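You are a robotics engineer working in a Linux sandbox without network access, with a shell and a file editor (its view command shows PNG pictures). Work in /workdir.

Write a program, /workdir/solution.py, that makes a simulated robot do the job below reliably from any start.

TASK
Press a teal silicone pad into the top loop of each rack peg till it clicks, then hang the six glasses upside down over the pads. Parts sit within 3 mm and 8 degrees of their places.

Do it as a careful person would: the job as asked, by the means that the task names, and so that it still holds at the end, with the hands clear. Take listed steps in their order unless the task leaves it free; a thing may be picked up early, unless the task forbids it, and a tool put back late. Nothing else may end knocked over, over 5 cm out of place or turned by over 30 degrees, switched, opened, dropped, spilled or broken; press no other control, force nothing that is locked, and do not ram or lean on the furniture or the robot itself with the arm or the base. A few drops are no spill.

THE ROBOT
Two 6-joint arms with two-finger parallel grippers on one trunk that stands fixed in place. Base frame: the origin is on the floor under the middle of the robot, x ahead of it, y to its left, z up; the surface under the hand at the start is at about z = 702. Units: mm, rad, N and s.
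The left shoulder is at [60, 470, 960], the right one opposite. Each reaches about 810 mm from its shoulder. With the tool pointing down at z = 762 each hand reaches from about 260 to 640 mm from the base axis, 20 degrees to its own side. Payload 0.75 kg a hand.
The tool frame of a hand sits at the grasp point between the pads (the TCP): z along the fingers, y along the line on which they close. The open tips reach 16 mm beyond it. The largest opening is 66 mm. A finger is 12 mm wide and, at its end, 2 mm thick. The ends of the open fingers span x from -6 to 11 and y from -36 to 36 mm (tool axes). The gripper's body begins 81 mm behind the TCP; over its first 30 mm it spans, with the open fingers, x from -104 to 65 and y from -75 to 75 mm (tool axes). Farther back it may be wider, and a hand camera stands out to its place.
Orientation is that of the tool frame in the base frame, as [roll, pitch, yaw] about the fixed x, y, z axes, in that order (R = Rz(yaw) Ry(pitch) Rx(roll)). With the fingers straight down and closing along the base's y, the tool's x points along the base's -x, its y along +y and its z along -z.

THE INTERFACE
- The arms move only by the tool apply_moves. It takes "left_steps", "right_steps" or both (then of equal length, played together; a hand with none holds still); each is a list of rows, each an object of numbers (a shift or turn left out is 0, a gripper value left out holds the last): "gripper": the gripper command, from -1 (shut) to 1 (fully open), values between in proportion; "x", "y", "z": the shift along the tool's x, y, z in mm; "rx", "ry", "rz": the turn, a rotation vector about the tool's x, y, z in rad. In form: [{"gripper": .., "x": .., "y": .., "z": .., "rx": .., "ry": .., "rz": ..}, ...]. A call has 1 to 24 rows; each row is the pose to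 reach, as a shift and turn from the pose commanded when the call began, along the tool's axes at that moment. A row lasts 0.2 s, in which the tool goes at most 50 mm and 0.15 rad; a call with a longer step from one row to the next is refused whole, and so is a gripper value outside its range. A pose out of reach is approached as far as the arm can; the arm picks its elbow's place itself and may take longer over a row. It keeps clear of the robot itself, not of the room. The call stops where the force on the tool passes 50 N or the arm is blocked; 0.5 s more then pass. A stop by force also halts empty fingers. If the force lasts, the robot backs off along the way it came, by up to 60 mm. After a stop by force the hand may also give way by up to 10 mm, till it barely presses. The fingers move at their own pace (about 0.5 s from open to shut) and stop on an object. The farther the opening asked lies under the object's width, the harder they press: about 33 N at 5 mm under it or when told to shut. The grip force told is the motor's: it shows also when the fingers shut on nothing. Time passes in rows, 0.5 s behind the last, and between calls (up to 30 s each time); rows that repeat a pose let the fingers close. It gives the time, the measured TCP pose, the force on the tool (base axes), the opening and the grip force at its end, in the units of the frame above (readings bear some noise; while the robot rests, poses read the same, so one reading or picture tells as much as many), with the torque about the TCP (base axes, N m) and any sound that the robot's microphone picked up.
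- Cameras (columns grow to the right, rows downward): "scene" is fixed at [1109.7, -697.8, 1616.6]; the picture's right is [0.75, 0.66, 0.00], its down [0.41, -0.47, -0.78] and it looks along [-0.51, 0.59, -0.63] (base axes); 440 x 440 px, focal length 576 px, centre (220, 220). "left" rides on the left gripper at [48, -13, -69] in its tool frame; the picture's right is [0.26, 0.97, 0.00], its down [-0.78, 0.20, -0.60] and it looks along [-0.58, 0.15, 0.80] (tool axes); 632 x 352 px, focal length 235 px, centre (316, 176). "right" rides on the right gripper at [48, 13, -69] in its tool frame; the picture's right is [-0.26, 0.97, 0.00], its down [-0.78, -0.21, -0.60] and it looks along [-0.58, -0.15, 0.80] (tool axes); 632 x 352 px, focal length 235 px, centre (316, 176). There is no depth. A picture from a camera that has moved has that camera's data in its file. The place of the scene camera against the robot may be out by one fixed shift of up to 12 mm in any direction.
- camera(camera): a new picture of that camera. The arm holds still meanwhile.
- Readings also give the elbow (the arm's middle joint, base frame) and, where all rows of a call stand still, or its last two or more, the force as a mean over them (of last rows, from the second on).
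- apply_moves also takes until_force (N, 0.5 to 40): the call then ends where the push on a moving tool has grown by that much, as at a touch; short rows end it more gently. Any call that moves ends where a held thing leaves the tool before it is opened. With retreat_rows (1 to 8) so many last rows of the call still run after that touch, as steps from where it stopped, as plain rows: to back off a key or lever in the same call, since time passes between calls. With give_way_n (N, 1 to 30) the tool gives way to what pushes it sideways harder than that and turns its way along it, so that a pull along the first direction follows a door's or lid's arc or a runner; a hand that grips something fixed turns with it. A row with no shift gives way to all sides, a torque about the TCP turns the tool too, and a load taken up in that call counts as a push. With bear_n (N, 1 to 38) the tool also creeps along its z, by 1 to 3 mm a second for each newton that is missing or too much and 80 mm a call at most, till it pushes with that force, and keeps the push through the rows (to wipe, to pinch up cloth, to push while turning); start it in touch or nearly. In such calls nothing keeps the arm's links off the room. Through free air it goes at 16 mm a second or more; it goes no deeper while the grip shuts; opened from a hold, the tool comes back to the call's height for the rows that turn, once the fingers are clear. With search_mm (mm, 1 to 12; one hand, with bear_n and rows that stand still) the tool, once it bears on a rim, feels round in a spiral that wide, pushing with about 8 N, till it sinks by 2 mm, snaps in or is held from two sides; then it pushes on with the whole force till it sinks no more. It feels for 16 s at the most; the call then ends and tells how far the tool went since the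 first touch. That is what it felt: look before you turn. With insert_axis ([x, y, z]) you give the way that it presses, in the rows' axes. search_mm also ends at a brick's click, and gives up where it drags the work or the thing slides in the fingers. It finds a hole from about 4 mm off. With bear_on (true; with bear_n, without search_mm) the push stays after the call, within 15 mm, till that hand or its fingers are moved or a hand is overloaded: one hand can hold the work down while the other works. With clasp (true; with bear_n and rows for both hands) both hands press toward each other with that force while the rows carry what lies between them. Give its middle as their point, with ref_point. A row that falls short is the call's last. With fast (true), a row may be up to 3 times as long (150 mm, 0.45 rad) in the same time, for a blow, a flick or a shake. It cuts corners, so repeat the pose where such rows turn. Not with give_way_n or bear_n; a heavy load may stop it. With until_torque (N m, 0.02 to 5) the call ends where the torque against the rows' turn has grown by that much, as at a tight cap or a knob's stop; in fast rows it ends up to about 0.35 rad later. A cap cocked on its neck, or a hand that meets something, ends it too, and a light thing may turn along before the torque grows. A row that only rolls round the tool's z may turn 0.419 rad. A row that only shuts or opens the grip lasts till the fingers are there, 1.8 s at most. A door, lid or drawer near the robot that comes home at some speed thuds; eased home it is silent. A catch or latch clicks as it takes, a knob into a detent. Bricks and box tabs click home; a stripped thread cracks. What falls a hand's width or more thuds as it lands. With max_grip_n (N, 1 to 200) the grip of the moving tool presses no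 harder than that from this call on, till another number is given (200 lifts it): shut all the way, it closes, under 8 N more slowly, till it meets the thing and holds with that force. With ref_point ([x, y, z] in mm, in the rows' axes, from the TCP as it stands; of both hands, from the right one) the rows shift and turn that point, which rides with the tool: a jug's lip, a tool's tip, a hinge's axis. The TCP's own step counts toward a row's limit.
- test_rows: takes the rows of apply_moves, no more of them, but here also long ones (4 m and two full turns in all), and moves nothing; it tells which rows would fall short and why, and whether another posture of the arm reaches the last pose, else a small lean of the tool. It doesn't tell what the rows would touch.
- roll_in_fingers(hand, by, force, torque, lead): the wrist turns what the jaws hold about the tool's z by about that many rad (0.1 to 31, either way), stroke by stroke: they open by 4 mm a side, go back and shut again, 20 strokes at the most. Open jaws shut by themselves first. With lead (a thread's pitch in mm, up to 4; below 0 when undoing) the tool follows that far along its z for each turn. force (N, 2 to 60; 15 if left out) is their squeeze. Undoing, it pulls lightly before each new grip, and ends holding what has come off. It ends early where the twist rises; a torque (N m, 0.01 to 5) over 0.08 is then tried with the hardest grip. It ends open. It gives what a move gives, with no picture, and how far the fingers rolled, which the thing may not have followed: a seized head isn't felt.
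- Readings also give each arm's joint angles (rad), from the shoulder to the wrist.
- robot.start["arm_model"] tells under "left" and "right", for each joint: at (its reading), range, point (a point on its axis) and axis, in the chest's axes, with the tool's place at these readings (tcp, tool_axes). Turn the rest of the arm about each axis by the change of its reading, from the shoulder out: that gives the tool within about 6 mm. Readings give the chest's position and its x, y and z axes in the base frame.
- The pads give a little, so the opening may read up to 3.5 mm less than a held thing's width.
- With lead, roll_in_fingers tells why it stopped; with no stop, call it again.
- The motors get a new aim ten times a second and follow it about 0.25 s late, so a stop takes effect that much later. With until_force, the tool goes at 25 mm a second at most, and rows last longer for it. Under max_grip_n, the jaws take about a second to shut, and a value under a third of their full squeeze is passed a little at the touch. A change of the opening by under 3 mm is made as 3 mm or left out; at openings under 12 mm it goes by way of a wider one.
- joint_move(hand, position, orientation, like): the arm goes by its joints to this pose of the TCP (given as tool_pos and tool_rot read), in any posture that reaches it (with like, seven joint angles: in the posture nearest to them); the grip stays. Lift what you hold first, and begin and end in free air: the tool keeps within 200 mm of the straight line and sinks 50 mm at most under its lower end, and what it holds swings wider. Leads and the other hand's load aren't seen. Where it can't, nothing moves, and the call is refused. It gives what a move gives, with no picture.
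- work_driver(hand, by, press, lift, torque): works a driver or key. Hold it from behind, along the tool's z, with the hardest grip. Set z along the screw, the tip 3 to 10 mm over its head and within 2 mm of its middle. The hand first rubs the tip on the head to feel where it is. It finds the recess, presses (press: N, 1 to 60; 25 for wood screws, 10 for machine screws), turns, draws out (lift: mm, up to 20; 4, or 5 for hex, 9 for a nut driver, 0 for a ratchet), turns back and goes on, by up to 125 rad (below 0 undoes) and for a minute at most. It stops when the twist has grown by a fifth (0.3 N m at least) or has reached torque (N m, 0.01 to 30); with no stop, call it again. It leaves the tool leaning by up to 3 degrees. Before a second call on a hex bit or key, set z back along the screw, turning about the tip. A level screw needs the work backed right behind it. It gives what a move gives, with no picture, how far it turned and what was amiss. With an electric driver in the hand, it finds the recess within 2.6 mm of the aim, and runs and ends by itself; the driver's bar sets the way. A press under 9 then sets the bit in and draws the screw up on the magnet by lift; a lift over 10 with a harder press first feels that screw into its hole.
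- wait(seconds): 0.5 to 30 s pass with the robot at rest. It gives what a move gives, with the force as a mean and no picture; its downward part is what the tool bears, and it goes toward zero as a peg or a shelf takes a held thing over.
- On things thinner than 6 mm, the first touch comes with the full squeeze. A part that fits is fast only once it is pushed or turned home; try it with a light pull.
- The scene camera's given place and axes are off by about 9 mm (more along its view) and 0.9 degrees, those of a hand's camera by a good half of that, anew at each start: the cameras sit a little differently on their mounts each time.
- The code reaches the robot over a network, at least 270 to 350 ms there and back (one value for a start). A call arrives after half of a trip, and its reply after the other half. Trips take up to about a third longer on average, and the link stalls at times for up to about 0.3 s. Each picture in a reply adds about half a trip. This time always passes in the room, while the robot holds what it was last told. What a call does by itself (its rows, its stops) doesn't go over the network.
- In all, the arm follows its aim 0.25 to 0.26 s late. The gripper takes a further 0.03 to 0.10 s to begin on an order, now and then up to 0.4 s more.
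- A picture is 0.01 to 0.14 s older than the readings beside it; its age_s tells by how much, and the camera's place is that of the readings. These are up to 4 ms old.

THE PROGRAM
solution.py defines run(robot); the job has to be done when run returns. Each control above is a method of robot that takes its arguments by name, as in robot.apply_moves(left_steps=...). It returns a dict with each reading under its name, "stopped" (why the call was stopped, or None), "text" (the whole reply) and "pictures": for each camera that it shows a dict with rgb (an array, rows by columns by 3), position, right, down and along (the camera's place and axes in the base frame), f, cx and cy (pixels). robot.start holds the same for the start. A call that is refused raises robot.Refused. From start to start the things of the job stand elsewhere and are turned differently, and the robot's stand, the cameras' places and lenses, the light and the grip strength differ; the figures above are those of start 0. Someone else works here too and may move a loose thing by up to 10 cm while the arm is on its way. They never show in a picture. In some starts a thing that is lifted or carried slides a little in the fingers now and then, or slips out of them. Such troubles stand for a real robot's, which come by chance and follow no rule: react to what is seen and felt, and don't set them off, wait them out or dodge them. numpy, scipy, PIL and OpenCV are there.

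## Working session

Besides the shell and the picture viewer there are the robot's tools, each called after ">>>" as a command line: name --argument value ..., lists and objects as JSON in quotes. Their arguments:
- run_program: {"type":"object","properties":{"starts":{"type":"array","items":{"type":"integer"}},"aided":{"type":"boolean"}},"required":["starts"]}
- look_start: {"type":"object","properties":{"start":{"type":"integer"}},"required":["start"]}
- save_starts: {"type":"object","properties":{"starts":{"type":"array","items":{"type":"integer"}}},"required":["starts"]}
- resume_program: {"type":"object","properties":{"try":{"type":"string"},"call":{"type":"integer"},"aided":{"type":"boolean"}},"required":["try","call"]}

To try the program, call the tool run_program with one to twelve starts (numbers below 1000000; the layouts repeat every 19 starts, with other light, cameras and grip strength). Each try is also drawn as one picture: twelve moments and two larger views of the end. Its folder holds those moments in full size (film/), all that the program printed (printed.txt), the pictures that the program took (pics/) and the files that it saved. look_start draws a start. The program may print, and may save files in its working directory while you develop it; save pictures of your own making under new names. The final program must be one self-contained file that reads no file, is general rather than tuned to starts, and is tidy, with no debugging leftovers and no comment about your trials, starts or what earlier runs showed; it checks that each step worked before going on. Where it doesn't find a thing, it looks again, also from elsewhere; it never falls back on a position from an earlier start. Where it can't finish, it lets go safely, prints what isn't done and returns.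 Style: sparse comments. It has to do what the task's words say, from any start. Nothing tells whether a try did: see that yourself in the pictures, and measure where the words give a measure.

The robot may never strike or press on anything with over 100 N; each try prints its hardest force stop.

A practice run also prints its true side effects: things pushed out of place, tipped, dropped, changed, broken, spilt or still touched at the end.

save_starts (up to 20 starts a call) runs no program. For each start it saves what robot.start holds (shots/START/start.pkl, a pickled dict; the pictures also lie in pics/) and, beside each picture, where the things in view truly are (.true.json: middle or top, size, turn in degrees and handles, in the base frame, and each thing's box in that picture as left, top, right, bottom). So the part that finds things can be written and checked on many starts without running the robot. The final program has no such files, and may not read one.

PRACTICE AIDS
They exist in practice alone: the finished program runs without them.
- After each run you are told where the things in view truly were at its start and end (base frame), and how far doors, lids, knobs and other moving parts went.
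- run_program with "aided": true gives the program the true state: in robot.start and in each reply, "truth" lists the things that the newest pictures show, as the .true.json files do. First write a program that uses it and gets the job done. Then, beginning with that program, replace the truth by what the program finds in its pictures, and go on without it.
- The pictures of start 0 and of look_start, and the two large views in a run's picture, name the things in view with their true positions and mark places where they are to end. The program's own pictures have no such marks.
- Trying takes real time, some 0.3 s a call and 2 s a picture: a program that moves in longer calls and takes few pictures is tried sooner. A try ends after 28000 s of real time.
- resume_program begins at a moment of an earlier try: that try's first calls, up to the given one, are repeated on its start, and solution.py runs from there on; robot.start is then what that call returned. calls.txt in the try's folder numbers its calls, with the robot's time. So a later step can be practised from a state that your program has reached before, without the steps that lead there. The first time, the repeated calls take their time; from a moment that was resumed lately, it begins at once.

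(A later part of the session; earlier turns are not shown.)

```bash
cd /workdir && cat src/c_image.py src/d_rack.py src/e_pad.py
```

```text
# ---- Pictures

FOCAL, CENTRE = 235.2, np.array([315.5, 175.5])
View = namedtuple("View", "rgb camera hidden")


def project(camera, points):
    local = place(inv(camera), points)
    return local[..., :2] / np.maximum(local[..., 2:], 1) * FOCAL + CENTRE


def rays(camera, pixels):
    flat = (np.asarray(pixels) - CENTRE) / FOCAL
    return unit(np.concatenate([flat, np.ones_like(flat[..., :1])], -1)) @ camera[:3, :3].T


def on_level(camera, pixels, height):
    ray = rays(camera, pixels)
    return camera[:3, 3] + ray * (height - camera[2, 3]) / np.minimum(ray[..., 2:], -1e-3)


def in_view(pixels, border=3):
    return (np.abs(pixels - CENTRE) < CENTRE - border).all(-1)


def sample(image, pixels):
    where = np.ascontiguousarray(pixels, np.float32).reshape(len(pixels), -1, 2)
    out = cv2.remap(image, where, None, cv2.INTER_LINEAR, borderMode=cv2.BORDER_REPLICATE)
    return out.reshape(pixels.shape[:-1] + image.shape[2:])


def blur(image, sigma):
    return cv2.GaussianBlur(image, (0, 0), sigma)


def grey(rgb):
    return rgb.astype(np.float32).mean(2)


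def balanced(rgb):
    image = rgb.astype(np.float32)
    some = image[::4, ::4].reshape(-1, 3)
    cast = np.median(some[some.sum(1) >= np.median(some.sum(1))], 0) + 1
    return image * np.clip(cast.mean() / cast, 0.8, 1.25)


def across(camera, points, tangents):
    """Pixels of points on curves, and the curves' normals in the picture."""
    pixels = project(camera, points)
    return pixels, unit(project(camera, points + 0.5 * tangents) - pixels)[..., ::-1] * [1, -1]


def peak_offset(before, peak, after):
    return 0.5 * (before - after) / np.minimum(before - 2 * peak + after, -1e-9)


def search(scorers, spread, count=1500):
    """Cross-entropy search about zero, one round for each scorer."""
    random = np.random.default_rng(0)
    mean, cov = np.zeros(len(spread)), spread if np.ndim(spread) == 2 else np.diag(np.square(spread))
    for score in scorers:
        tried = random.multivariate_normal(mean, cov, count)
        best = tried[np.argsort(-score(tried))[:count // 20]]
        mean, cov = best.mean(0), 1.4 * np.cov(best.T)
    return best[0]


# ---- The camera's place on the hand, from the fingers' edges

def finger_edges(width):
    points, tangents = [], []
    for s in (-1, 1):
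        for start, way, steps in (((7.77, width / 2 + 1.97, 16), (-0.203, -0.437, 1), -np.linspace(2, 26, 12)),
                                  ((7.77, width / 2, 16), (-9.8, 0, 0), np.linspace(0.15, 0.85, 6)),
                                  ((-2.03, width / 2, 16), (-0.362, 0.101, -1), np.linspace(2, 56, 18))):
            points.append((start + np.outer(steps, way)) * [1, s, 1])
            tangents.append(np.tile(unit(way) * [-s, -1, -s], (len(steps), 1)))
    return np.vstack(points), np.vstack(tangents)


def finger_mask(eye, width, grow=5):
    mask = np.zeros((352, 632), np.uint8)
    for s in (-1, 1):
        corners = [(x, s * y, 16 - t) for t in (0, 30, 60) for x in (7.8 + 0.203 * t, -2 - 0.362 * t)
                   for y in (width / 2 + 0.101 * t, width / 2 + 2 + 0.437 * t)]
        corners += [(x, s * (width / 2 + y), -60) for x in (-30, 15) for y in (8, 42)]
        cv2.fillConvexPoly(mask, cv2.convexHull(np.int32(np.clip(project(eye, corners), -3000, 3000))), 1)
    return cv2.dilate(mask, np.ones((2 * grow + 1,) * 2, np.uint8)) > 0


def rising_edges(image, pixels, normals, reach):
    steps, along = np.arange(-reach - 3, reach + 3.01, 0.5), normals[:, ::-1] * [1, -1]
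    profile = np.mean([sample(image, (pixels + a * along)[:, None] + steps[:, None] * normals[:, None])
                       for a in (-1.5, -0.5, 0.5, 1.5)], 0)
    rise, i = ndimage.gaussian_filter1d(profile, 2, axis=1, order=1, mode="nearest"), np.arange(len(pixels))
    j = np.argmax(rise[:, 6:-6] / (profile[:, 3:-9] + 15), 1) + 6
    for _ in range(3):
        j = np.clip(j + (rise[i, j + 1] > rise[i, j]) - (rise[i, j - 1] > rise[i, j]), 2, len(steps) - 3)
    a, b, c = rise[i, j - 1], rise[i, j], rise[i, j + 1]
    found = (b > 1.2) & (b >= a) & (b > c) & in_view(pixels, 5)
    return found, pixels + (steps[j] + 0.5 * np.clip(peak_offset(a, b, c), -1, 1))[:, None] * normals


def fit_eye(side, pictures, widths):
    nominal, spread = nominal_eye(side), np.array([0.012] * 3 + [5, 5, 6.5])
    views = [(grey(rgb), *finger_edges(width)) for rgb, width in zip(pictures, widths)]

    def contrast(steps, sigma):
        total = 0
        for image, points, tangents in views:
            soft = blur(np.log(np.minimum(image, 110) + 15), sigma * 0.6)
            pixels, out = project(nominal @ twist(steps), points), sigma * across(nominal, points, tangents)[1]
            total += np.clip(sample(soft, pixels + out) - sample(soft, pixels - out), -0.1, 0.6).mean(1)
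        return total

    def misfit(step, matches):
        gaps = [((project(nominal @ twist(step), points) - seen) * normals).sum(1) for points, seen, normals in matches]
        return np.concatenate(gaps + [0.4 * step / spread])

    step = search([lambda s, sigma=sigma: contrast(s, sigma) for sigma in (14, 10, 7, 5, 3.5, 2.5, 2)], spread, 2000)
    for reach in (8, 4, 2):
        matches = []
        for image, points, tangents in views:
            pixels, normals = across(nominal @ twist(step), points, tangents)
            found, seen = rising_edges(image, pixels, normals, reach)
            matches.append((points[found], seen[found], normals[found]))
        fit = least_squares(misfit, step, loss="soft_l1", f_scale=reach / 6, x_scale=spread, args=(matches,))
        step = fit.x
    return nominal @ twist(step), (np.abs(fit.fun[:-6]) < 0.5).sum() / sum(len(view[1]) for view in views)
# ---- The rack: x across it, y along its handle, z up from the table

LOOPS = grid([64.2, -63.3], [86.7, -8.6, -101.9], [165])


def handle(y):
    return np.c_[0 * y, y, 198.2 + 28 * np.cos(np.minimum(np.abs(y) / 42.1, np.pi / 2))]


def rack_wires():
    """Rows of point, tangent and radius."""
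    rows = []

    def wire(points, radius):
        points = np.asarray(points, float)
        rows.append(np.c_[(points[1:] + points[:-1]) / 2, unit(np.diff(points, axis=0)), [radius] * (len(points) - 1)])

    for loop in LOOPS:
        out = np.sign(loop[0]) * X
        knee, foot = loop - 8.5 * out - 1.5 * Z, loop - 23.2 * out + [3, 0, -130.3]
        for half in (-15.05 * Y, 15.05 * Y):
            wire(np.linspace(foot, knee, 11) + half, 1.25)
            wire(np.linspace(knee, loop, 3) + half, 1.25)
        t = np.linspace(0, np.pi, 11)[:, None]
        wire(loop + 15.6 * (Y * np.cos(t) + out * np.sin(t)), 1.25)
    for s in (-1, 1):
        wire(np.linspace((0.6 + 25.5 * s, -100, 29), (0.6 + 25.5 * s, 100, 29), 17), 1.6)
        wire(np.linspace((-45, 129.6 * s, 7.4), (45, 129.6 * s, 7.4), 7), 3)
        for across_sign in (-1, 1):
            wire((ring(30.6, 7.4, 20)[:6] + [53.1, 98.9, 0]) * [across_sign, s, 1], 3)
        wire(np.linspace((0, 127.9 * s, 30), (0, 123.3 * s, 185), 11), 3.7)
        wire(handle(s * np.linspace(70, 110, 5)), 3.7)
    wire(handle(np.linspace(-50, 50, 11)), 3.7)
    return np.vstack(rows)


WIRES = rack_wires()


def gold(rgb):
    image = balanced(rgb)
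    r, g, b = image.transpose(2, 0, 1)
    return np.clip(((r + g) / 2 - b - 0.5 * np.abs(0.85 * r - g)) / (image.mean(2) + 30), -0.05, 0.5)


def wire_scores(golden, cameras, sigma):
    image = np.clip(golden - 0.03, 0, 0.2)
    image = np.clip(blur(image, sigma) - blur(image, 3 * sigma), -0.1 / sigma, 0.1 / sigma)
    image[[0, -1]] = image[:, [0, -1]] = 0
    return sample(image, project(cameras, WIRES[::2, :3])).sum(1)


def match_wires(golden, camera, reach):
    pixels, normals = across(camera, WIRES[:, :3], WIRES[:, 3:6])
    depth = place(inv(camera), WIRES[:, :3])[:, 2]
    use = (depth > 30) & in_view(pixels) & (norm(np.cross(unit(WIRES[:, :3] - camera[:3, 3]), WIRES[:, 3:6])) > 0.2)
    use[0] |= not use.any()
    pixels, normals = pixels[use], normals[use]
    width = np.hypot(np.minimum(WIRES[use, 6] * FOCAL / np.maximum(depth[use], 30), 12) * 0.9, 0.8)
    steps, taps = np.linspace(-1, 1, 41) * (reach + 0.3 * width)[:, None], np.linspace(-3, 3, 13)
    kernel = (1 - taps ** 2) * np.exp(-taps ** 2 / 2)
    probes = pixels[:, None, None] + (steps[..., None] + width[:, None, None] * taps)[..., None] * normals[:, None, None]
    along = (normals[:, ::-1] * [1, -1])[:, None, None]
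    ridge = np.mean([sample(golden, probes + a * along) @ (kernel - kernel.mean()) for a in (-1.2, 0, 1.2)], 0)
    inner, i = ridge[:, 1:-1], np.arange(len(pixels))
    peaks = (inner >= ridge[:, :-2]) & (inner > ridge[:, 2:]) & (inner > 0.125)
    j = np.argmax(peaks * inner * np.exp(-np.linspace(-1, 1, 39) ** 2), 1) + 1
    found = peaks[i, j - 1]
    off = steps[i, j] + (steps[:, 1] - steps[:, 0]) * peak_offset(ridge[i, j - 1], ridge[i, j], ridge[i, j + 1])
    weighted = normals / np.hypot(1, 0.4 * width)[:, None]
    return WIRES[use, :3][found], (pixels + off[:, None] * normals)[found], weighted[found]


def track_rack(golden, guess, cov):
    """The camera's pose in the rack's frame, its covariance and the number of wire points that fit."""
    def misfit(step, points, seen, normals):
        return ((project(guess @ twist(step), points) - seen) * normals).sum(-1)

    step, prior = np.zeros(6), 0.4 * np.linalg.cholesky(np.linalg.inv(cov)).T
    doubt = FOCAL * np.sqrt(np.trace(cov[:3, :3]) + np.trace(cov[3:, 3:]) / 250 ** 2)
    sigmas = [s for s in (6, 4.5, 3.5, 2.7, 2, 2, 1.5) if s < doubt]
    if sigmas:
        step = search([lambda d, s=s: wire_scores(golden, guess @ twist(d), s) for s in sigmas], cov)
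    for reach in (6, 4, 2.5, 2):
        match = match_wires(golden, guess @ twist(step), reach)
        step = least_squares(lambda d: np.r_[misfit(d, *match), prior @ d], step, loss="cauchy", f_scale=reach / 4,
                             x_scale=np.sqrt(np.diag(cov)), ftol=1e-4).x
    gaps = misfit(step, *match)
    slopes = ((misfit(step + 1e-4 * np.eye(6), *match) - gaps) / 1e-4)[:, np.abs(gaps) < 0.6]
    floor = np.diag([1.0] * 3 + [1e-5] * 3)
    return guess @ twist(step), np.linalg.inv(slopes @ slopes.T / 0.5 ** 2 + floor), slopes.shape[1]


class Estimate:
    """A Kalman filter, fed with sightings of the rack, for its pose and size and for both arms' errors."""

    SLACK = np.diag(np.square([0.002] * 3 + [0.5] * 3))

    def __init__(self, arms):
        self.arms = arms
        self.eyes = {side: arm.eye for side, arm in arms.items()}
        zero = np.array([1, 0.6, 0.6, 3, 3, 3]) * DEG
        mount, eye = [0.007, 0.007, 1e-4, 2, 2, 1.5], [0.0025] * 3 + [0.4] * 3
        self.mean = np.r_[560, 0, 704, 0, 1, np.zeros(36)]
        self.cov = np.diag(np.r_[200, 200, 8, 1, 0.02, np.tile(np.r_[zero, mount, eye], 2)] ** 2)

    @property
    def rack(self):
        return pose(turn(2, self.mean[3]), self.mean[:3])

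    @property
    def table(self):
        return self.mean[2]

    @property
    def size(self):
        return self.mean[4]

    def errors(self, state, side):
        own, shoulder = state[..., 5 + 18 * SIDES.index(side):], shift(SHOULDER[side])
        return own[..., :6], shoulder @ twist(own[..., 6:]) @ inv(shoulder), self.eyes[side] @ twist(own[..., 12:])

    def expected(self, state, side, q):
        zero, mount, eye = self.errors(state, side)
        camera = inv(pose(turn(2, state[..., 3]), state[..., :3])) @ mount @ links(side, q + zero)[2] @ eye
        return pose(camera, camera[..., :3, 3] / state[..., 4:5])

    def linearise(self, state, side, q, camera):
        states = state + np.vstack([np.zeros(len(state)), 1e-4 * np.eye(len(state))])
        gaps = untwist(inv(camera) @ self.expected(states, side, q))
        return gaps[0], (gaps[1:] - gaps[0]).T / 1e-4

    def absorb(self, sightings, prior=None):
        mean, cov = prior or (self.mean, self.cov)
        state = self.mean
        for _ in range(3):
            info = np.linalg.inv(cov)
            pull = info @ (mean - state)
            for side, q, camera, noise in sightings:
                gap, slopes = self.linearise(state, side, q, camera)
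                weight = slopes.T @ np.linalg.inv(noise + self.SLACK)
                info, pull = info + weight @ slopes, pull - weight @ gap
            state = state + np.linalg.solve(info, pull)
        self.mean, self.cov = state, np.linalg.inv(info)
        for side, arm in self.arms.items():
            arm.zero, arm.mount, arm.eye = self.errors(state, side)

    def put(self, rack):
        self.mean[[0, 1, 3]] = *rack[:2, 3], heading_of(rack[:3, 0])

    def loosen(self, by):
        """The rack may have slid by about so many millimetres."""
        self.cov = self.cov + np.diag(np.r_[by, by, 0, by / 130, np.zeros(37)] ** 2)

    def sight(self, arm, rgb, least):
        guess = self.expected(self.mean, arm.side, arm.q)
        slopes = self.linearise(self.mean, arm.side, arm.q, guess)[1]
        cov = slopes @ self.cov @ slopes.T + 4 * self.SLACK
        camera, noise, count = track_rack(gold(rgb), guess, cov)
        gap = untwist(inv(guess) @ camera)
        LOG('sight', arm.side, count, gap[:3] / DEG, gap[3:], gap @ np.linalg.solve(cov + noise, gap))
        KEEP('sight', rgb=rgb, guess=guess, camera=camera, count=count, cov=cov)
        if count >= least and gap @ np.linalg.solve(cov + noise, gap) < 40:
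            return arm.side, arm.q, camera, noise
        return None

    def find_rack(self, arm, rgb):
        """Searches the whole table for the rack and starts its estimate afresh there."""
        golden, camera = gold(rgb), arm.camera
        spots = on_level(camera, np.argwhere(blur(golden, 1) > 0.08)[:, ::-1], self.table + 90)
        spots = spots[norm(spots[:, :2] - [500, 0]) < 450]
        if len(spots) < 100:
            return False
        middle, span = np.median(spots, 0), np.arange(-120, 121, 15)
        found = []
        for turns in np.split(np.arange(-90, 270, 7.5) * DEG, 4):
            tried = grid(middle[0] + span, middle[1] + span, [self.table], turns)
            cameras = inv(pose(turn(2, tried[:, 3]), tried[:, :3])) @ camera
            best = cameras[np.argmax(wire_scores(golden, cameras, 4))]
            found.append(track_rack(golden, best, np.diag(np.square([0.03] * 3 + [12] * 3))))
        seen, _, count = max(found, key=lambda f: f[2])
        LOG('find', [f[2] for f in found])
        if count < 70:
            return False
        self.put(camera @ inv(seen))
        self.cov[[0, 1, 3]], self.cov[:, [0, 1, 3]] = 0, 0
        self.loosen(25)
        return True
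# ---- Pads: the origin is the middle of the cap's top, z points away from the plug

PAD_HEIGHT, SEATED = 16.0, 12.0


def teal(rgb):
    r, g, b = blur(balanced(rgb), 0.7).transpose(2, 0, 1)
    return (np.minimum(g, b + 0.1 * g) - r - np.maximum(b - g, 0)) / (g + 18)


def pad_points(size):
    return size * np.vstack([ring(15.9, -1.2, 48), ring(16.75, -2.2, 48), ring(16.75, -10.8, 48)])


def spot_pads(view, table, size):
    """Places of teal patches if they lay on the table, and their areas as shares of a whole pad's."""
    rgb, camera, _ = view
    mask = cv2.morphologyEx(np.uint8(teal(rgb) > 0.28), cv2.MORPH_OPEN, np.ones((2, 2), np.uint8), anchor=(0, 0))
    labels, count = ndimage.label(cv2.morphologyEx(mask, cv2.MORPH_CLOSE, np.ones((5, 5), np.uint8)))
    found = []
    for patch in (np.argwhere((labels == k + 1))[:, ::-1] + 1 for k in range(count)):
        spot = on_level(camera, patch.mean(0), table + PAD_HEIGHT * size)
        if len(patch) < 25 or norm(spot - camera[:3, 3]) > 800:
            continue
        for _ in range(3):
            m = cv2.moments(cv2.convexHull(np.float32(project(camera, spot + pad_points(size)))))
            drift = patch.mean(0) - np.array([m["m10"], m["m01"]]) / m["m00"]
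            spot = on_level(camera, project(camera, spot) + drift, spot[2])
        if len(patch) > 0.3 * m["m00"]:
            found.append((spot, len(patch) / m["m00"]))
    return found


def fit_pad(view, guess, spread, size):
    """Fits a pad's outline. Returns its pose and the share of the unhidden outline that fits."""
    rgb, camera, hidden = view
    colour, points, spread = teal(rgb), pad_points(size), np.asarray(spread, float)
    inside = np.float32(np.where(hidden, 0, np.clip((colour - 0.28) * 8, -1, 1)))
    core = np.vstack([ring(r * size, h * size, 16) for r in (8, 15) for h in (-1.5, -8.5)])
    step = search([lambda d, s=s: sample(blur(inside, s), project(camera, place(guess @ twist(d), core))).mean(1)
                   - 0.003 * norm(d / spread) ** 2 for s in (6, 4, 2)], spread, 500)
    redness = np.maximum(balanced(rgb) @ np.float32([1.2, -0.6, -0.6]) + 150, 0)
    for reach in (10, 6, 3, 2):
        pixels = project(camera, place(guess @ twist(step), points))
        hull = cv2.convexHull(np.float32(pixels), returnPoints=False)[:, 0]
        pixels = pixels[hull]
        normals = unit(unit(np.roll(pixels, -1, 0) - pixels) + unit(pixels - np.roll(pixels, 1, 0)))[:, ::-1] * [1, -1]
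        clear = in_view(pixels, 5) & (sample(np.float32(hidden), pixels[None])[0] < 0.5)
        found, seen = rising_edges(redness, pixels, normals, reach)
        use = found & clear

        def misfit(d):
            gaps = ((project(camera, place(guess @ twist(d), points[hull])) - seen) * normals).sum(1)
            return np.r_[gaps[use], d / spread]

        fit = least_squares(misfit, step, loss="soft_l1", f_scale=reach / 4, x_scale=spread, ftol=1e-4)
        step = fit.x
    return guess @ twist(step), (np.abs(fit.fun[:-6]) < 1.2).sum() / max(clear.sum(), 15)
```

```bash
cd /workdir && cat src/f_glass.py src/g_room.py src/h_cell.py
```

```text
# ---- Glasses: the origin is the middle of the foot, z points to the mouth

GLASS_HEIGHT, GLASS_RIM, GLASS_BASE = 104.0, 40.3, 11.0


def wall_radius(height):
    return 34.2 + 0.067 * height


def line_field(image, sigma):
    """Rows that give, times (1, cos 2a, sin 2a), how clearly a dark line with its normal at angle a passes a pixel."""
    soft = blur(np.log(image + 12), sigma)
    xx, xy, yy = (cv2.Sobel(soft, cv2.CV_32F, i, 2 - i) * sigma ** 2 / 4 for i in (2, 1, 0))
    return np.dstack([xx + yy, xx - yy, 2 * xy]) / (2 * np.sqrt(xx ** 2 + 2 * xy ** 2 + yy ** 2) + 0.03)[..., None]


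def rim_votes(view, corner, shape, step, radius):
    """For a level grid of places: how well a rim there shows in this view, and how much of it isn't hidden."""
    local = inv(view.camera) @ np.c_[[0, step, 0, 0], [step, 0, 0, 0], np.r_[corner, 1]]
    warp = np.c_[FOCAL * np.eye(3)[:, :2], np.r_[CENTRE, 1]] @ local[:3]
    flat, shown = (cv2.warpPerspective(image, warp, shape[::-1], flags=cv2.INTER_LINEAR | cv2.WARP_INVERSE_MAP)
                   for image in (grey(view.rgb), np.float32(~view.hidden)))
    rows, columns = np.ogrid[:shape[0], :shape[1]]
    x, y, height = (view.camera[:3, 3] - corner) / step
    shown *= (np.hypot(rows - x, columns - y) < 1.6 * height) & (warp[2, 0] * columns + warp[2, 1] * rows > -warp[2, 2])
    shown = cv2.erode(shown, np.ones((5, 5)))
    field = line_field(flat, 1.5 / step) * shown[..., None]
    rows, columns = np.mgrid[-1:1:(2 * int(radius / step) + 5) * 1j, -1:1:(2 * int(radius / step) + 5) * 1j]
    band = np.maximum(1 - np.abs(np.hypot(rows, columns) * (len(rows) // 2) - radius / step), 0)
    band, angle = band / band.sum(), 2 * np.arctan2(rows, columns)
    votes = sum(cv2.filter2D(field[..., i], -1, band * wave) for i, wave in enumerate((1, np.cos(angle), np.sin(angle))))
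    return votes, cv2.filter2D(shown, -1, band)


def spot_glasses(views, low, high, table, size, step=1.5, slack=3.0):
    """Feet of upright glasses between two corners on the table, with their scores, the clearest first."""
    corner, shape = np.r_[low[:2], table + size * (GLASS_HEIGHT - 1)], tuple(np.int32(np.subtract(high, low)[:2] / step))
    votes, shown = 0, 0.3
    for view in views:
        more, seen = rim_votes(view, corner, shape, step, size * GLASS_RIM)
        votes = votes + seen * cv2.dilate(more, np.ones((2 * int(slack / step) + 1,) * 2))
        shown = shown + seen ** 2
    score = blur(votes / shown, 0.5 + slack / step / 2)
    peaks = np.argwhere((score == ndimage.maximum_filter(score, int(100 / step))) & (score > 0.15))
    found = [(np.r_[corner[:2] + step * peak, table], score[tuple(peak)], shown[tuple(peak)]) for peak in peaks]
    return sorted(found, key=lambda f: -f[1])


def edge_field(rgb):
    """Rows that give, times (cos 2a, sin 2a), how clearly an edge with its normal at angle a passes a pixel."""
    soft = blur(np.log(grey(rgb) + 12), 0.7)
    x, y = (cv2.Scharr(soft, cv2.CV_32F, i, 1 - i) / 32 for i in (1, 0))
    return np.dstack([x * x - y * y, 2 * x * y]) / (blur(x * x + y * y, 1.2) + 0.02 ** 2)[..., None]


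def glass_lines(eye):
    """Rows of point, tangent and weight: the star under the foot, the foot's edge and the outline as seen from eye."""
    def wall(angles, heights):
        return np.c_[np.cos(angles) * wall_radius(heights), np.sin(angles) * wall_radius(heights), heights]

    rows = [np.c_[ring(r, 3.5, 2 * r), ring(1, 0, 2 * r), [0.5] * (2 * r)] for r in (5, 8, 11, 14, 18)]
    rows.append(np.c_[ring(34.75, 5.25, 120), np.cross(Z, ring(1, 0, 120)), np.ones(120)])
    half = np.arccos(np.clip(wall_radius(eye[2]) / norm(eye[:2]), -1, 1))
    if half > 0.4:
        angles = heading_of(eye) + np.linspace(-half, half, 30)
        rim = wall(angles, np.full(30, GLASS_HEIGHT))
        rows.append(np.c_[rim, unit(np.cross(Z, rim)), np.ones(30)])
        for side in (wall(angle, np.linspace(12, 100, 20)) for angle in angles[[0, -1]]):
            rows.append(np.c_[side, unit(np.gradient(side, axis=0)), np.full(20, 0.7)])
    return np.vstack(rows)


def fit_glass(views, guess, spread, size, pivot=0.0):
    """Fits a glass that is seen from its foot's side, and may have tilted about a point so far up its axis.
    Returns its pose and how well its lines show."""
    def posed(steps):
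        return guess @ shift(pivot * Z) @ twist(steps) @ shift(-pivot * Z)

    def score(steps, sigma):
        total, shown = -0.5 * norm(steps / spread) ** 2, 20
        for camera, edges, lines in seen:
            pixels, normals = across(inv(posed(steps)) @ camera, size * lines[:, :3], lines[:, 3:6])
            field, (x, y) = sample(blur(edges, sigma), pixels), np.moveaxis(normals, -1, 0)
            weights = in_view(pixels) * lines[:, 6]
            total = total + ((field[..., 0] * (x * x - y * y) + field[..., 1] * 2 * x * y) * weights).sum(1)
            shown = shown + weights.sum(1)
        return total, shown

    seen = [(v.camera, edge_field(v.rgb), glass_lines(place(inv(guess), v.camera[:3, 3]) / size)) for v in views]
    step = search([lambda d, s=s: score(d, s)[0] for s in (3, 2.5, 2, 1.5, 1.2, 1, 1, 1)], spread, 400)
    return posed(step), np.divide(*score(step[None], 1))[0]


def pad_under(view, glass, size):
    """The way from a glass's axis to the pad that shows through its foot, or None."""
    colour = blur(np.float32(np.clip((teal(view.rgb) - 0.18) * 10, -1, 1)), 1)
    offsets = grid(np.arange(-14, 14, 0.35), np.arange(-14, 14, 0.35), [0])
    rings = size * np.vstack([ring(r, 10.2, 40) for r in range(14, 20)])
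    inner, outer = np.split(project(inv(glass) @ view.camera, offsets[:, None] + rings), 2, 1)
    shown = in_view(inner) & in_view(outer)
    score = ((sample(colour, inner) - sample(colour, outer)) * shown).sum(1) / (2 * shown.sum(1) + 10)
    LOG('   under', score.max()) if score.max() < 0.5 else 0
    return glass[:3, :3] @ offsets[score > 0.95 * score.max()].mean(0) if score.max() > 0.3 else None
# ---- Keeping clear of things

HAND_BOXES = np.array([[[-21, -75, -108], [21, 75, -78]], [[-35, -35, -230], [35, 35, -100]],
                       [[20, -24, -88], [62, 24, -68]], [[-107, -22, -140], [-35, 22, -87]]], float)
PLATFORM_FRONT, PLATFORM_TOP = 182.0, 835.0
RACK_POINTS = np.vstack([WIRES[:, :3], grid([-88, 88], np.arange(-105, 106, 15), [15]),
                         grid(np.arange(-70, 71, 14), [-128, 128], [15])]
                        + [handle(np.arange(-120, 121, 6)) + (x, 0, 1.5) for x in (-3.4, 3.4)])
GLASS_POINTS = np.vstack([ring(wall_radius(h), h, 24) for h in (30, 55, 80, 104)] + [ring(28, 0, 12), ring(34.7, 5, 60)])


def hand_corners(width):
    boxes = [grid(*box.T) for box in HAND_BOXES]
    return np.vstack(boxes + [grid([-2, 8], [-width / 2 - 2, width / 2 + 2], [16])])


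def hand_distance(local, width):
    """Roughly how far points, given in the tool's frame, lie from the hand."""
    x, y, t = local[..., 0], np.abs(local[..., 1]) - width / 2, 16 - local[..., 2]
    nearest = np.maximum.reduce([x - 7.8 - 0.203 * t, -2 - 0.362 * t - x, 0.101 * t - y, y - 2 - 0.45 * t,
                                 -t, t - 95, np.abs(x) - 26, y - 30])
    for low, high in HAND_BOXES:
        out = np.maximum(low - local, local - high)
        nearest = np.minimum(nearest, np.maximum(np.maximum(out[..., 0], out[..., 1]), out[..., 2]))
    return nearest


def clearance(arm, qs, points, table, width=OPEN, glass=None):
    """The least distance of hand, forearm and held glass from the points, the table and the robot's platform."""
    elbow, wrist, tool = (arm.mount @ frame for frame in links(arm.side, qs + arm.zero))
    corners = place(tool, hand_corners(width))
    body = corners[:, :-4] if glass is None else np.hstack([corners, place(tool @ glass, GLASS_POINTS[::3])])
    stand = np.hstack([body, corners[:, -4:]])
    least = np.minimum(body[..., 2].min(1) - table,
                       np.maximum(stand[..., 0] - PLATFORM_FRONT, stand[..., 2] - PLATFORM_TOP).min(1))
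    base = stand - SHOULDER[arm.side]
    least = np.minimum(least, np.maximum(norm(base[..., :2]) - 80, base[..., 2] - 50).min(1))
    points = points[cKDTree(place(tool, -130 * Z)).query(points)[0] < 300]
    if len(points):
        least = np.minimum(least, hand_distance(place(inv(tool), points), width).min(1))
        local = place(inv(wrist), points)
        local[..., 2] -= np.clip(local[..., 2], -FOREARM, 0)
        least = np.minimum(least, norm(local).min(1) - 38)
        if glass is not None:
            local = place(inv(tool @ glass), points)
            least = np.minimum(least, np.maximum(norm(local[..., :2]) - 42, np.abs(local[..., 2] - 52) - 52).min(1))
    return least
# ---- The work cell: what stands where, and how the arms get about in it

SPINS = np.arange(-180, 180, 5) * DEG


def view_poses(arm, eye, target):
    """Tool poses with the camera at eye and the target in the part of the picture that the fingers leave free."""
    return frame_along(unit(np.subtract(target, eye)), eye) @ turn(2, SPINS) @ turn(0, -0.34) @ inv(arm.eye)


def off_rack(racks, spots):
    """How far spots on the table lie outside the rack's base."""
    return norm(np.maximum(np.abs(place(inv(racks), spots)[..., :2]) - (55, 100), 0)) - 32


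def nearest(spots, others):
    """For each spot, the level distance to the nearest of the others."""
    gaps = np.asarray(spots)[..., None, :2] - np.reshape(others, (-1, 3))[:, :2]
    return norm(gaps).min(-1, initial=1e3)


def opens_up(gaps, path, slope, enough):
    """Whether a gap is wide enough all along a path; it may narrow toward both ends."""
    wanted = np.minimum(gaps[0] + slope * norm(path - path[0]), gaps[-1] + slope * norm(path - path[-1]))
    return (gaps > np.minimum(wanted - 15 * slope, enough)).all()


def rest_pose(arm):
    s = MIRROR[arm.side]
    return pose(aim(s * 20 * DEG, 80 * DEG), (330, -s * 380, 1080))


class Cell:
    def __init__(self, robot):
        self.arms = {side: Arm(robot, side) for side in SIDES}
        self.left, self.right = self.arms.values()
        self.estimate = Estimate(self.arms)
        self.pads, self.glasses = [], []
        self.padded, self.hung = set(), {}  # pegs with a pad; pegs with a glass, and by how much it is off
        self.at_work = self.way = None
        self.drift = np.array([0.8, 0.2, 0])  # what makes up for a glass's shift as the fingers let go of it

    rack = property(lambda self: self.estimate.rack)
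    table = property(lambda self: self.estimate.table)
    size = property(lambda self: self.estimate.size)

    def seat(self, peg):
        """The middle of a seated pad's top, in the rack's frame."""
        return self.size * (LOOPS[peg] + SEATED * Z)

    def hanging(self, peg):
        return shift(self.seat(peg) + self.size * GLASS_BASE * Z) @ turn(0, np.pi)

    def obstacles(self, arm, but=None):
        pad, glass = pad_points(self.size)[:48:6], self.size * GLASS_POINTS
        fixed = [self.size * RACK_POINTS] + [self.seat(peg) + pad for peg in self.padded]
        fixed += [place(self.hanging(peg), glass) for peg in self.hung if peg != but]
        other = self.left if arm is self.right else self.right
        hand = [hand_corners(other.width)] + ([] if other.glass is None else [place(other.glass, glass)])
        stays_at = rest_pose(other) if self.at_work == other.side else other.tool
        return np.vstack([place(self.rack, np.vstack(fixed)), place(stays_at, np.vstack(hand))]
                         + [spot + pad for spot in self.pads] + [spot + glass for spot in self.glasses])

    def room(self, arm, tools, width=OPEN, points=None):
        """The clearance at each of these poses; minus infinity out of reach."""
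        room, reached = np.full(len(tools), -np.inf), arm.leeway(tools) > 0.03
        if reached.any():
            points = self.obstacles(arm) if points is None else points
            room[reached] = clearance(arm, arm.inverse(tools[reached]), points, self.table, width)
        return room

    def choose(self, arm, tools, room, cost=0, least=3, plenty=25):
        """The index of the pose that is clear, easy on the joints and near the arm's posture, or None."""
        turning = np.nan_to_num(np.abs(arm.inverse(tools) - arm.q)[:, 3:].sum(1))
        merit = np.minimum(room, plenty) + 60 * np.minimum(arm.leeway(tools), 0.35) - 1.5 * turning - cost
        return int(np.argmax(np.where(room >= least, merit, -np.inf))) if room.max() >= least else None

    def choose_low(self, arm, tools, width, cost=0):
        """The best of these poses that can also be come at from straight above, or None."""
        room = np.minimum(self.room(arm, tools, width), self.room(arm, shift(60 * Z) @ tools, width))
        best = self.choose(arm, tools, room, cost)
        return None if best is None else tools[best]

    def travel(self, arm, tool, width=None):
        """Goes to a pose, over a detour where the direct way isn't clear."""
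        if self.at_work not in (arm.side, None):
            idle, self.at_work = self.arms[self.at_work], None
            self.travel(idle, rest_pose(idle))
        self.at_work = arm.side
        ends, points, random = np.array([arm.tool, tool]), self.obstacles(arm), np.random.default_rng(1)
        goal, width = arm.inverse(tool), width if arm.pad is None and arm.glass is None else None
        if np.isnan(goal).any():
            raise Failed(f"the {arm.side} arm can't reach")
        outline = np.vstack([hand_corners(OPEN)] + ([] if arm.glass is None else [place(arm.glass, GLASS_POINTS)]))
        for effort in np.linspace(0, 1, 300):
            level = ends[:, 2, 3].min() + random.uniform(0, 400 * effort ** 0.2)
            vias = arm.inverse(shift(np.outer(np.maximum(level - ends[:, 2, 3], 0), Z)) @ ends)
            vias = np.where(np.isnan(vias), [arm.q, goal], vias)
            vias += effort * random.random() * random.normal([0, -0.4, 0, 0, 0, 0], 0.5, (2, 6))
            stops = [arm.q, *np.clip(vias, LOWEST, HIGHEST), goal]
            path = np.vstack([np.linspace(a, b, 16) for a, b in zip(stops, stops[1:])])
            room = clearance(arm, path, points, self.table, max(arm.width, width or 0), arm.glass)
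            tools = arm.forward(path)
            tips, height = place(tools, TIP), place(tools, outline)[..., 2].min(1) - self.table
            if opens_up(room, tips, 0.2, max(30 - 43 * effort, 9)) and opens_up(height, tips[:, :2], 0.5, 130):
                LOG('   detour', effort) if effort > 0.3 else 0
                return arm.follow(arm.pace(path, 200 if arm.glass is None else 150), width=width)
        raise Failed(f"the {arm.side} arm finds no clear way")

    def view(self, arm, eye, target, roll=None):
        """A picture of the target from this place, or None where the hand can't go."""
        tools = view_poses(arm, eye, target)
        q = np.nan_to_num(arm.inverse(tools))
        cost = 5 * np.abs(q[:, 3]) + (0 if roll is None else 20 * np.abs(q[:, 5] - roll))
        best = self.choose(arm, tools, self.room(arm, tools), cost, least=20)
        if best is None:
            return None
        self.travel(arm, tools[best], width=OPEN)
        return arm.look()

    def sight_rack(self, arm, view, slid=3.0):
        """Updates the estimate. Returns the rack's pose, as this very picture has it if it shows enough."""
        self.estimate.loosen(slid)
        sighting = self.estimate.sight(arm, view.rgb, 60 if self.hung else 27)
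        if sighting is None:
            return self.rack
        self.estimate.absorb([sighting])
        return arm.camera @ inv(pose(sighting[2], self.size * sighting[2][:3, 3]))

    def find_rack_by_pads(self, view):
        """Hung glasses hide the rack's wires, but the pads show through them."""
        colour = np.float32(teal(view.rgb) > 0.15)
        discs = [np.vstack([self.seat(peg) + ring(radius, 0, 8) for peg in self.padded]) for radius in (10, 24)]

        def score(steps, sigma):
            cameras = inv(self.rack @ twist(steps)) @ view.camera
            return np.subtract(*[sample(blur(colour, sigma), project(cameras, disc)).mean(1) for disc in discs])

        step = search([lambda d, s=s: score(d, s) for s in (10, 10, 8, 6, 4, 3, 3)], (0, 0, 0.2, 35, 35, 0), 6000)
        LOG('  by pads', step * [57, 57, 57, 1, 1, 1], score(step[None], 2))
        KEEP('bypads', view=view, rack=self.rack @ twist(step), size=self.size)
        if score(step[None], 2)[0] < 0.45:
            return False
        self.estimate.put(self.rack @ twist(step))
        return True

    def seek_rack(self):
        for eye in ((-130, -90, 430), (-230, -130, 426), (-160, -250, 446), (-200, 0, 400))[not self.hung:]:
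            middle = self.rack[:3, 3]
            view = self.view(self.right, np.maximum(middle + eye, (280, -400, 0)), middle + 100 * Z, roll=0)
            if view and (self.find_rack_by_pads(view) if self.hung else self.estimate.find_rack(self.right, view.rgb)):
                self.sight_rack(self.right, view)
                TRUE('glass rack', self.rack[:3, 3] + 114.5 * Z)
                return
        raise Failed("the rack wasn't found")

    def fit_camera(self, arm):
        best = 0
        for x, y in ((330, 330), (400, 470), (300, 200)):
            spot = np.array([x, -MIRROR[arm.side] * y, 1000])
            arm.swing(pose(aim(heading_of(spot - SHOULDER[arm.side]), 115 * DEG), spot))
            widths, pictures = zip(*[(arm.grip(width), arm.look().rgb) for width in (26, 46, OPEN)])
            eye, quality = fit_eye(arm.side, pictures, widths)
            LOG('eye', arm.side, untwist(inv(nominal_eye(arm.side)) @ eye) * [1000, 1000, 1000, 1, 1, 1], quality)
            if quality > best:
                best, arm.eye, self.estimate.eyes[arm.side] = quality, eye, eye
            if best > 0.7:
                break
        arm.swing(rest_pose(arm))

    def calibrate(self):
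        """Looks at the rack from many postures, which fixes its pose and the arms' errors. Returns the views."""
        estimate, sightings, views = self.estimate, [], []
        for arm in self.arms.values():
            self.fit_camera(arm)
        self.seek_rack()
        prior = estimate.mean.copy(), estimate.cov + np.diag(np.r_[100, 100, 0, 1, np.zeros(37)] ** 2)
        for arm in (self.right, self.left):
            for bearing, away, up, roll in ((0, 260, 400, 0), (-35, 230, 330, 0), (-10, 260, 290, 0),
                                            (0, 130, 400, 1.5), (40, 260, 400, 1.5), (-30, 200, 400, 2.8),
                                            (30, 230, 370, -1.5), (0, 150, 400, -2.8)):
                middle = self.rack[:3, 3]
                way = heading_of(SHOULDER[arm.side] - middle) + MIRROR[arm.side] * bearing * DEG
                view = self.view(arm, middle + [away * np.cos(way), away * np.sin(way), up], middle + 100 * Z, roll)
                sighting = view and estimate.sight(arm, view.rgb, 50)
                if sighting:
                    sightings.append(sighting)
                    views.append((arm, arm.q, view))
                    estimate.absorb(sightings, prior)
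            if sum(sighting[0] == arm.side for sighting in sightings) < 3:
                raise Failed(f"the {arm.side} camera doesn't make out the rack")
        LOG('rack', estimate.mean[:3], estimate.mean[3] / DEG, self.size * 100, 'zero', estimate.mean[5:11] / DEG, estimate.mean[23:29] / DEG)
        return [view._replace(camera=arm.forward(q) @ arm.eye) for arm, q, view in views]

    def spot_loose_pads(self, views):
        seats, spots, found = place(self.rack, [self.seat(peg) for peg in range(6)]), [], []
        for view in views:
            eye = view.camera[:3, 3]
            spots += [spot for spot, share in spot_pads(view, self.table, self.size) if 0.6 < share < 1.35
                      and all(norm(np.cross(seats[peg] - eye, unit(spot - eye))) > 25 for peg in self.padded)]
        spots = np.reshape(spots, (-1, 3))
        while len(spots):
            gaps = norm(spots[:, None] - spots)
            gaps = gaps[np.argmax((gaps < 12).sum(1))]
            found.append(np.median(spots[gaps < 12], 0))
            spots = spots[gaps > 28]
        return found

    def spot_loose_glasses(self, views):
        found = spot_glasses(views, (150, -350), (900, 750), self.table, self.size)
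        return [spot for spot, score, _ in found if score > 0.27 and off_rack(self.rack, spot) > 22]

    def survey(self, views=(), near=(300, 0, 0)):
        """Looks over the table from more and more places, till all loose pads and glasses are found."""
        views, wanted = list(views), (6 - len(self.padded), 6 - len(self.hung) - (self.right.glass is not None))
        targets = grid([270, 450, 650], [-430, -230, -30, 130, 320, 510], [self.table + 50])
        targets = targets[np.argsort(nearest(targets, near))]
        for group in [[]] + np.array_split(targets, 6):
            for target in group:
                arm = self.left if target[1] > 0 else self.right
                out = (target - SHOULDER[arm.side]) * [1, 1, 0]
                views += filter(None, [self.view(arm, target - unit(out) * max(norm(out) - 470, 0) + 340 * Z, target)])
            pads, glasses = self.spot_loose_pads(views), self.spot_loose_glasses(views) if views else []
            if len(pads) >= wanted[0] and len(glasses) >= wanted[1]:
                break
        self.pads, self.glasses = pads[:wanted[0]], glasses[:wanted[1]]
        LOG('survey', len(views), 'pads', np.reshape(pads, (-1, 3))[:, :2].round().tolist(), 'glasses', np.reshape(glasses, (-1, 3))[:, :2].round().tolist())
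```

```bash
cd /workdir && cat src/i_pads.py src/j_slide.py
```

```text
# ---- Setting things aside

def in_the_way(way, spots, margin):
    gaps = off_rack(way, spots)
    return gaps.min(0) < np.minimum(margin, gaps[0] - 1)


def pad_can_stay(way, spots, margin=0):
    gaps = off_rack(way, spots)
    return (gaps.min(0) > 45 + margin) & (gaps[-1] > 60 + margin) & (nearest(spots, SHOULDER["right"]) < 575 - margin)


def set_aside(cell, arm):
    """Sets what the hand holds on a free spot next to the robot, off the rack's way."""
    spots = grid(np.arange(258, 420, 11), np.arange(-623, 600, 11), [cell.table])
    spots = spots[(nearest(spots, cell.pads) > 62) & (nearest(spots, cell.glasses) > 120)]
    spots = spots[spots[:, 0] < 490 + 0.3 * spots[:, 1]]
    if arm.pad is not None:
        spots = spots[pad_can_stay(cell.way, spots, 15)] + cell.size * PAD_HEIGHT * Z
        order, hold, width, things = spots[:, 0] + 0.5 * np.abs(spots[:, 1] + 200), inv(arm.pad), 48, cell.pads
    else:
        spots = spots[off_rack(cell.way, spots).min(0) > 100]
        order, hold, width, things = nearest(spots, arm.tool[:3, 3]), inv(arm.glass), 30, cell.glasses
        if arm is cell.right:
            hold, width = shift(cell.size * GLASS_HEIGHT * Z) @ turn(0, np.pi) @ hold, OPEN
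    for spot in spots[np.argsort(order)]:
        tool = cell.choose_low(arm, shift(spot) @ turn(2, SPINS) @ hold, width)
        if tool is not None:
            LOG('aside', spot)
            cell.travel(arm, shift(60 * Z) @ tool)
            with arm.dip():
                arm.line(shift(6 * Z) @ tool, speed=70)
                arm.line(shift(-1.5 * Z) @ tool, speed=15)
                arm.release(width)
            return things.append(spot)
    raise Failed("there is no free place on the table")


# ---- Handling pads

def pad_grip(cell, spot):
    """The arm and the tool pose that take a pad by its cap."""
    spin, lean = grid(SPINS[::2], np.array([0, 15, -15, 30, -30, 42, -42]) * DEG).T
    tools = shift(spot - cell.size * 6 * Z) @ turn(2, spin) @ turn(1, np.pi - lean) @ shift(3 * Z - TIP)
    for arm in (cell.right, cell.left):
        grip = cell.choose_low(arm, tools, 52, 50 * np.abs(lean))
        if grip is not None:
            return arm, grip
    raise Failed("a pad lies where no hand can get at it")


def check_pad(cell, arm, view):
    seen, quality = fit_pad(view, arm.tool @ arm.pad, (0.002, 0.002, 0.002, 2.5, 0.7, 1.5), cell.size)
    LOG('  held', untwist(inv(arm.tool @ arm.pad) @ seen)[3:], quality, arm.width)
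    KEEP('held', view=view, seen=seen, size=cell.size)
    if quality < 0.5 or arm.width < 20:
        raise Failed("a pad doesn't sit right between the fingers")
    arm.pad = inv(arm.tool) @ seen


def take_pad(cell, index):
    """Lifts a loose pad. Returns the arm that holds it."""
    spot = cell.pads.pop(index)
    for _ in range(3):
        arm, grip = pad_grip(cell, spot)
        cell.travel(arm, shift(60 * Z) @ grip, width=52)
        view = arm.look()
        spots = [other for other in cell.spot_loose_pads([view]) if nearest(other, cell.pads) > 20] or [spot]
        guess = min(spots, key=lambda other: norm(other - spot))
        seen, quality = fit_pad(view, shift(guess), (0.01, 0.01, 0.01, 4, 4, 1), cell.size)
        moved, spot = seen[:3, 3] - spot, seen[:3, 3]
        LOG('pad', arm.side, spot, moved, quality, 'lean', angle_between(grip[:3, 2], -Z) / DEG)
        KEEP('pad', view=view, seen=seen, size=cell.size)
        if quality > 0.6 and norm(moved) < 12:
            break
    else:
        raise Failed("a pad isn't where it was seen")
    grip = shift(moved) @ grip
    with arm.dip():
        arm.line(shift(25 * Z) @ grip, shift(1.5 * Z) @ grip, speed=70)
        arm.settle(grip, (0.9, 1.8, 0.9))
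        view = arm.look()
        seen, quality = fit_pad(view, shift(spot), (0.002, 0.002, 0.002, 1.5, 1.5, 1), cell.size)
        LOG('  between', seen[:3, 3] - spot, quality)
        KEEP('between', view=view, seen=seen, size=cell.size)
        if quality < 0.5 or norm(seen[:3, 3] - spot) > 5:
            raise Failed("a pad has moved")
        arm.pad = inv(arm.tool) @ pose(turn(2, heading_of(arm.tool[:3, 1]) - np.pi / 2), seen[:3, 3])
        arm.pad[1, 3] = 0
        arm.grip(0)
        LOG('  gripped', arm.width)
    check_pad(cell, arm, arm.look())
    return arm


def click_in(cell, seated):
    """One go at pressing the pad in the right hand into this pose on the rack. Tells whether it clicked."""
    arm = cell.right
    arm.line(shift(14 * Z) @ cell.rack @ seated @ inv(arm.pad), speed=60)
    view = arm.look()
    check_pad(cell, arm, view)
    tool = cell.sight_rack(arm, view) @ seated @ inv(arm.pad)
    KEEP('press', view=view, rack=tool @ arm.pad @ inv(seated), size=cell.size)
    arm.settle(shift(9.5 * Z) @ tool, (0.6, 0.6, 1.5))
    arm.heard = ""
    arm.line(shift(3 * Z) @ tool, speed=12, loaded=True)
    for force in (5, 12, 19, 26, 33, 39):
        if "snap" not in arm.heard:
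            arm.push(tool, -force * Z)
            LOG('   push', force, (place(arm.tool, TIP) - place(tool, TIP)), arm.force, arm.width)
    arm.push(arm.tool, -2 * Z)
    return "snap" in arm.heard


def press_pad(cell, peg):
    """Presses the pad in the right hand into a peg's loop till it clicks."""
    arm = cell.right
    tool = cell.choose_low(arm, cell.rack @ shift(cell.seat(peg)) @ turn(2, SPINS) @ inv(arm.pad), 46)
    if tool is None:
        raise Failed("a peg is out of reach")
    seated = inv(cell.rack) @ tool @ arm.pad
    LOG('press', peg)
    cell.travel(arm, shift(60 * Z) @ tool)
    with arm.dip():
        if not any(click_in(cell, seated @ shift(nudge * X)) for nudge in (0, 0, 1.5, -1.5)):
            raise Failed("a pad doesn't click in")
        arm.release(46)
    view = arm.look()
    cell.sight_rack(arm, view)
    seen, quality = fit_pad(view, cell.rack @ seated, (0.01, 0.01, 0.01, 3, 3, 3), cell.size)
    LOG('  seated', untwist(inv(cell.rack @ seated) @ seen)[3:], quality)
    TRUE('silicone', seen[:3, 3] - 7.9 * Z)
    if quality < 0.5 or norm(seen[:3, 3] - place(cell.rack, cell.seat(peg))) > 6:
        raise Failed("a pad doesn't sit in its loop")
    cell.padded.add(peg)


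def fit_next_pad(cell, failures):
    if not cell.pads:
        raise Failed("a pad wasn't found")
    arm = take_pad(cell, failures % len(cell.pads))
    if arm is cell.right and angle_between(arm.tool[:3, 2], -Z) < 20 * DEG:
        press_pad(cell, min(set(range(6)) - cell.padded))
    else:
        set_aside(cell, arm)
    return len(cell.padded) == 6
# ---- Sliding the rack by the right end of its handle

BAR = np.array([0, -90.0, 198])
BASE = grid([-78, 78], [-122, 0, 122], [0])
TRAIL = 220.0


def dragged(rack, *legs):
    """Poses that the rack passes while its handle is led along straight legs; it trails as a cart does."""
    bar, heading, poses = place(rack, BAR), heading_of(rack[:3, 1]), []
    for stop, count in legs:
        share, back = np.linspace(0, 1, count)[bool(poses):, None], heading_of(bar - stop)
        headings = back + 2 * np.arctan(np.tan((heading - back) / 2) * np.exp(-share * norm(stop - bar) / TRAIL))
        poses.append(pose(turn(2, headings - np.pi / 2), bar + share[..., None] * (stop - bar)) @ shift(-BAR))
        bar, heading = stop, headings[-1]
    return np.swapaxes(np.concatenate(poses), 0, 1)


def plan_slide(cell):
    """A way that brings all pegs within the right arm's reach, over the part of the table next to the robot."""
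    rack, shoulder = cell.rack, SHOULDER["right"]
    inward, onward, reach, bearing = grid([0, 20, 50, 100], [25, 50], [325, 345, 365], np.arange(30, 61, 3) * DEG).T
    via = place(rack, BAR - np.outer(inward, X) - np.outer(onward, Y))
    goal = np.c_[shoulder[0] + reach * np.cos(bearing), shoulder[1] + reach * np.sin(bearing), via[:, 2]]
    ways = dragged(rack, (via, 4), (goal, 13))
    base = place(ways, BASE).reshape(len(ways), -1, 3)
    before = place(inv(rack), base)
    wrists = place(ways[:, -1], LOOPS * [2.1, 1.3, 1]) - shoulder
    cost = norm(wrists[..., :2]).max(1) + 0.1 * (inward + onward) + 3 * np.maximum(255 - base[..., 0].min(1), 0)
    cost += 3 * np.maximum(np.minimum(before[..., 0] + 100, -180 - before[..., 1]), 0).max(1)
    for spot in cell.glasses:
        cost += 25 * in_the_way(np.swapaxes(ways, 0, 1), spot, 60)
    return ways[np.argmin(cost)]


def apart(racks, rack):
    return norm(place(racks, BASE) - place(rack, BASE)).max(-1)


def choose_hold(cell, ahead):
    """A hold on the handle, and how many of the poses ahead the arm can follow with it."""
    arm = cell.right
    roll, lean, flip = grid(np.arange(-40, 21, 10), np.arange(-10, 51, 10), [90, -90]).T * DEG
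    holds = shift(cell.size * BAR) @ turn(1, roll) @ turn(0, np.pi + lean) @ turn(2, flip) @ shift(-Z)
    tools, points = cell.rack @ holds, cell.obstacles(arm)
    runs = np.cumprod(arm.leeway(ahead[:, None] @ holds) > 0.1, 0).sum(0)
    points = points[norm(points - place(cell.rack, cell.size * BAR)) > 36]
    room = np.minimum(cell.room(arm, tools, 30, points=points), cell.room(arm, tools @ shift(-45 * Z), 30))
    best = cell.choose(arm, tools, np.where(runs > 0, room, -np.inf), 15 * np.abs(roll) + 8 * lean - 10 * runs)
    if best is None:
        raise Failed("the rack's handle is out of reach")
    LOG('  hold', roll[best] / DEG, lean[best] / DEG, flip[best] / DEG, room[best], runs[best])
    return holds[best], runs[best]


def slide(cell, way):
    """Leads the rack along the way, taking a new hold where the arm's reach or a slip calls for it."""
    arm = cell.right
    for near_enough in (20, 22, 25, 30, 35):
        cell.seek_rack()
        LOG('slide: off', apart(way[-1], cell.rack), cell.rack[:2, 3], heading_of(cell.rack[:3, 0]) / DEG)
        TRUE('tray', cell.rack[:3, 3] + 8 * Z)
        if apart(way[-1], cell.rack) < near_enough:
            return True
        ahead = way[min(np.argmin(apart(way, cell.rack)) + 1, len(way) - 1):]
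        hold, count = choose_hold(cell, ahead)
        cell.travel(arm, cell.rack @ hold @ shift(-45 * Z), width=30)
        cell.sight_rack(arm, arm.look())
        arm.line(cell.rack @ hold, speed=60)
        arm.settle(cell.rack @ hold, 1.5)
        try:
            if 2 < arm.grip(0) < 12:
                arm.drag(ahead[:count] @ hold)
        finally:
            cell.estimate.put(arm.tool @ inv(hold))
            cell.estimate.loosen(10)
            arm.relax()
            arm.release(30)
            arm.line(arm.tool @ shift(-45 * Z), speed=60)
    raise Failed("the rack doesn't slide to its place")


def bring_rack(cell, failures):
    return slide(cell, cell.way)


def return_rack(cell, failures):
    return cell.way is None or slide(cell, cell.way[::-1])


def clear_way(cell, failures):
    """Sets aside one thing that lies in the rack's way. Tells whether the way is clear."""
    for look_again in (True, False):
        cell.way = plan_slide(cell)
        pads = [i for i, spot in enumerate(cell.pads) if not pad_can_stay(cell.way, spot)]
        glasses = [i for i, spot in enumerate(cell.glasses) if in_the_way(cell.way, spot, 60)]
        LOG('in the way', pads, glasses)
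        pads.sort(key=lambda i: norm(cell.pads[i] - SHOULDER["right"]))
        jobs = [(take_glass, i) for i in glasses] + [(take_pad, i) for i in pads]
        if jobs:
            take, index = jobs[failures % len(jobs)]
            set_aside(cell, take(cell, index))
            return False
        if look_again:
            cell.survey()
    return True
```

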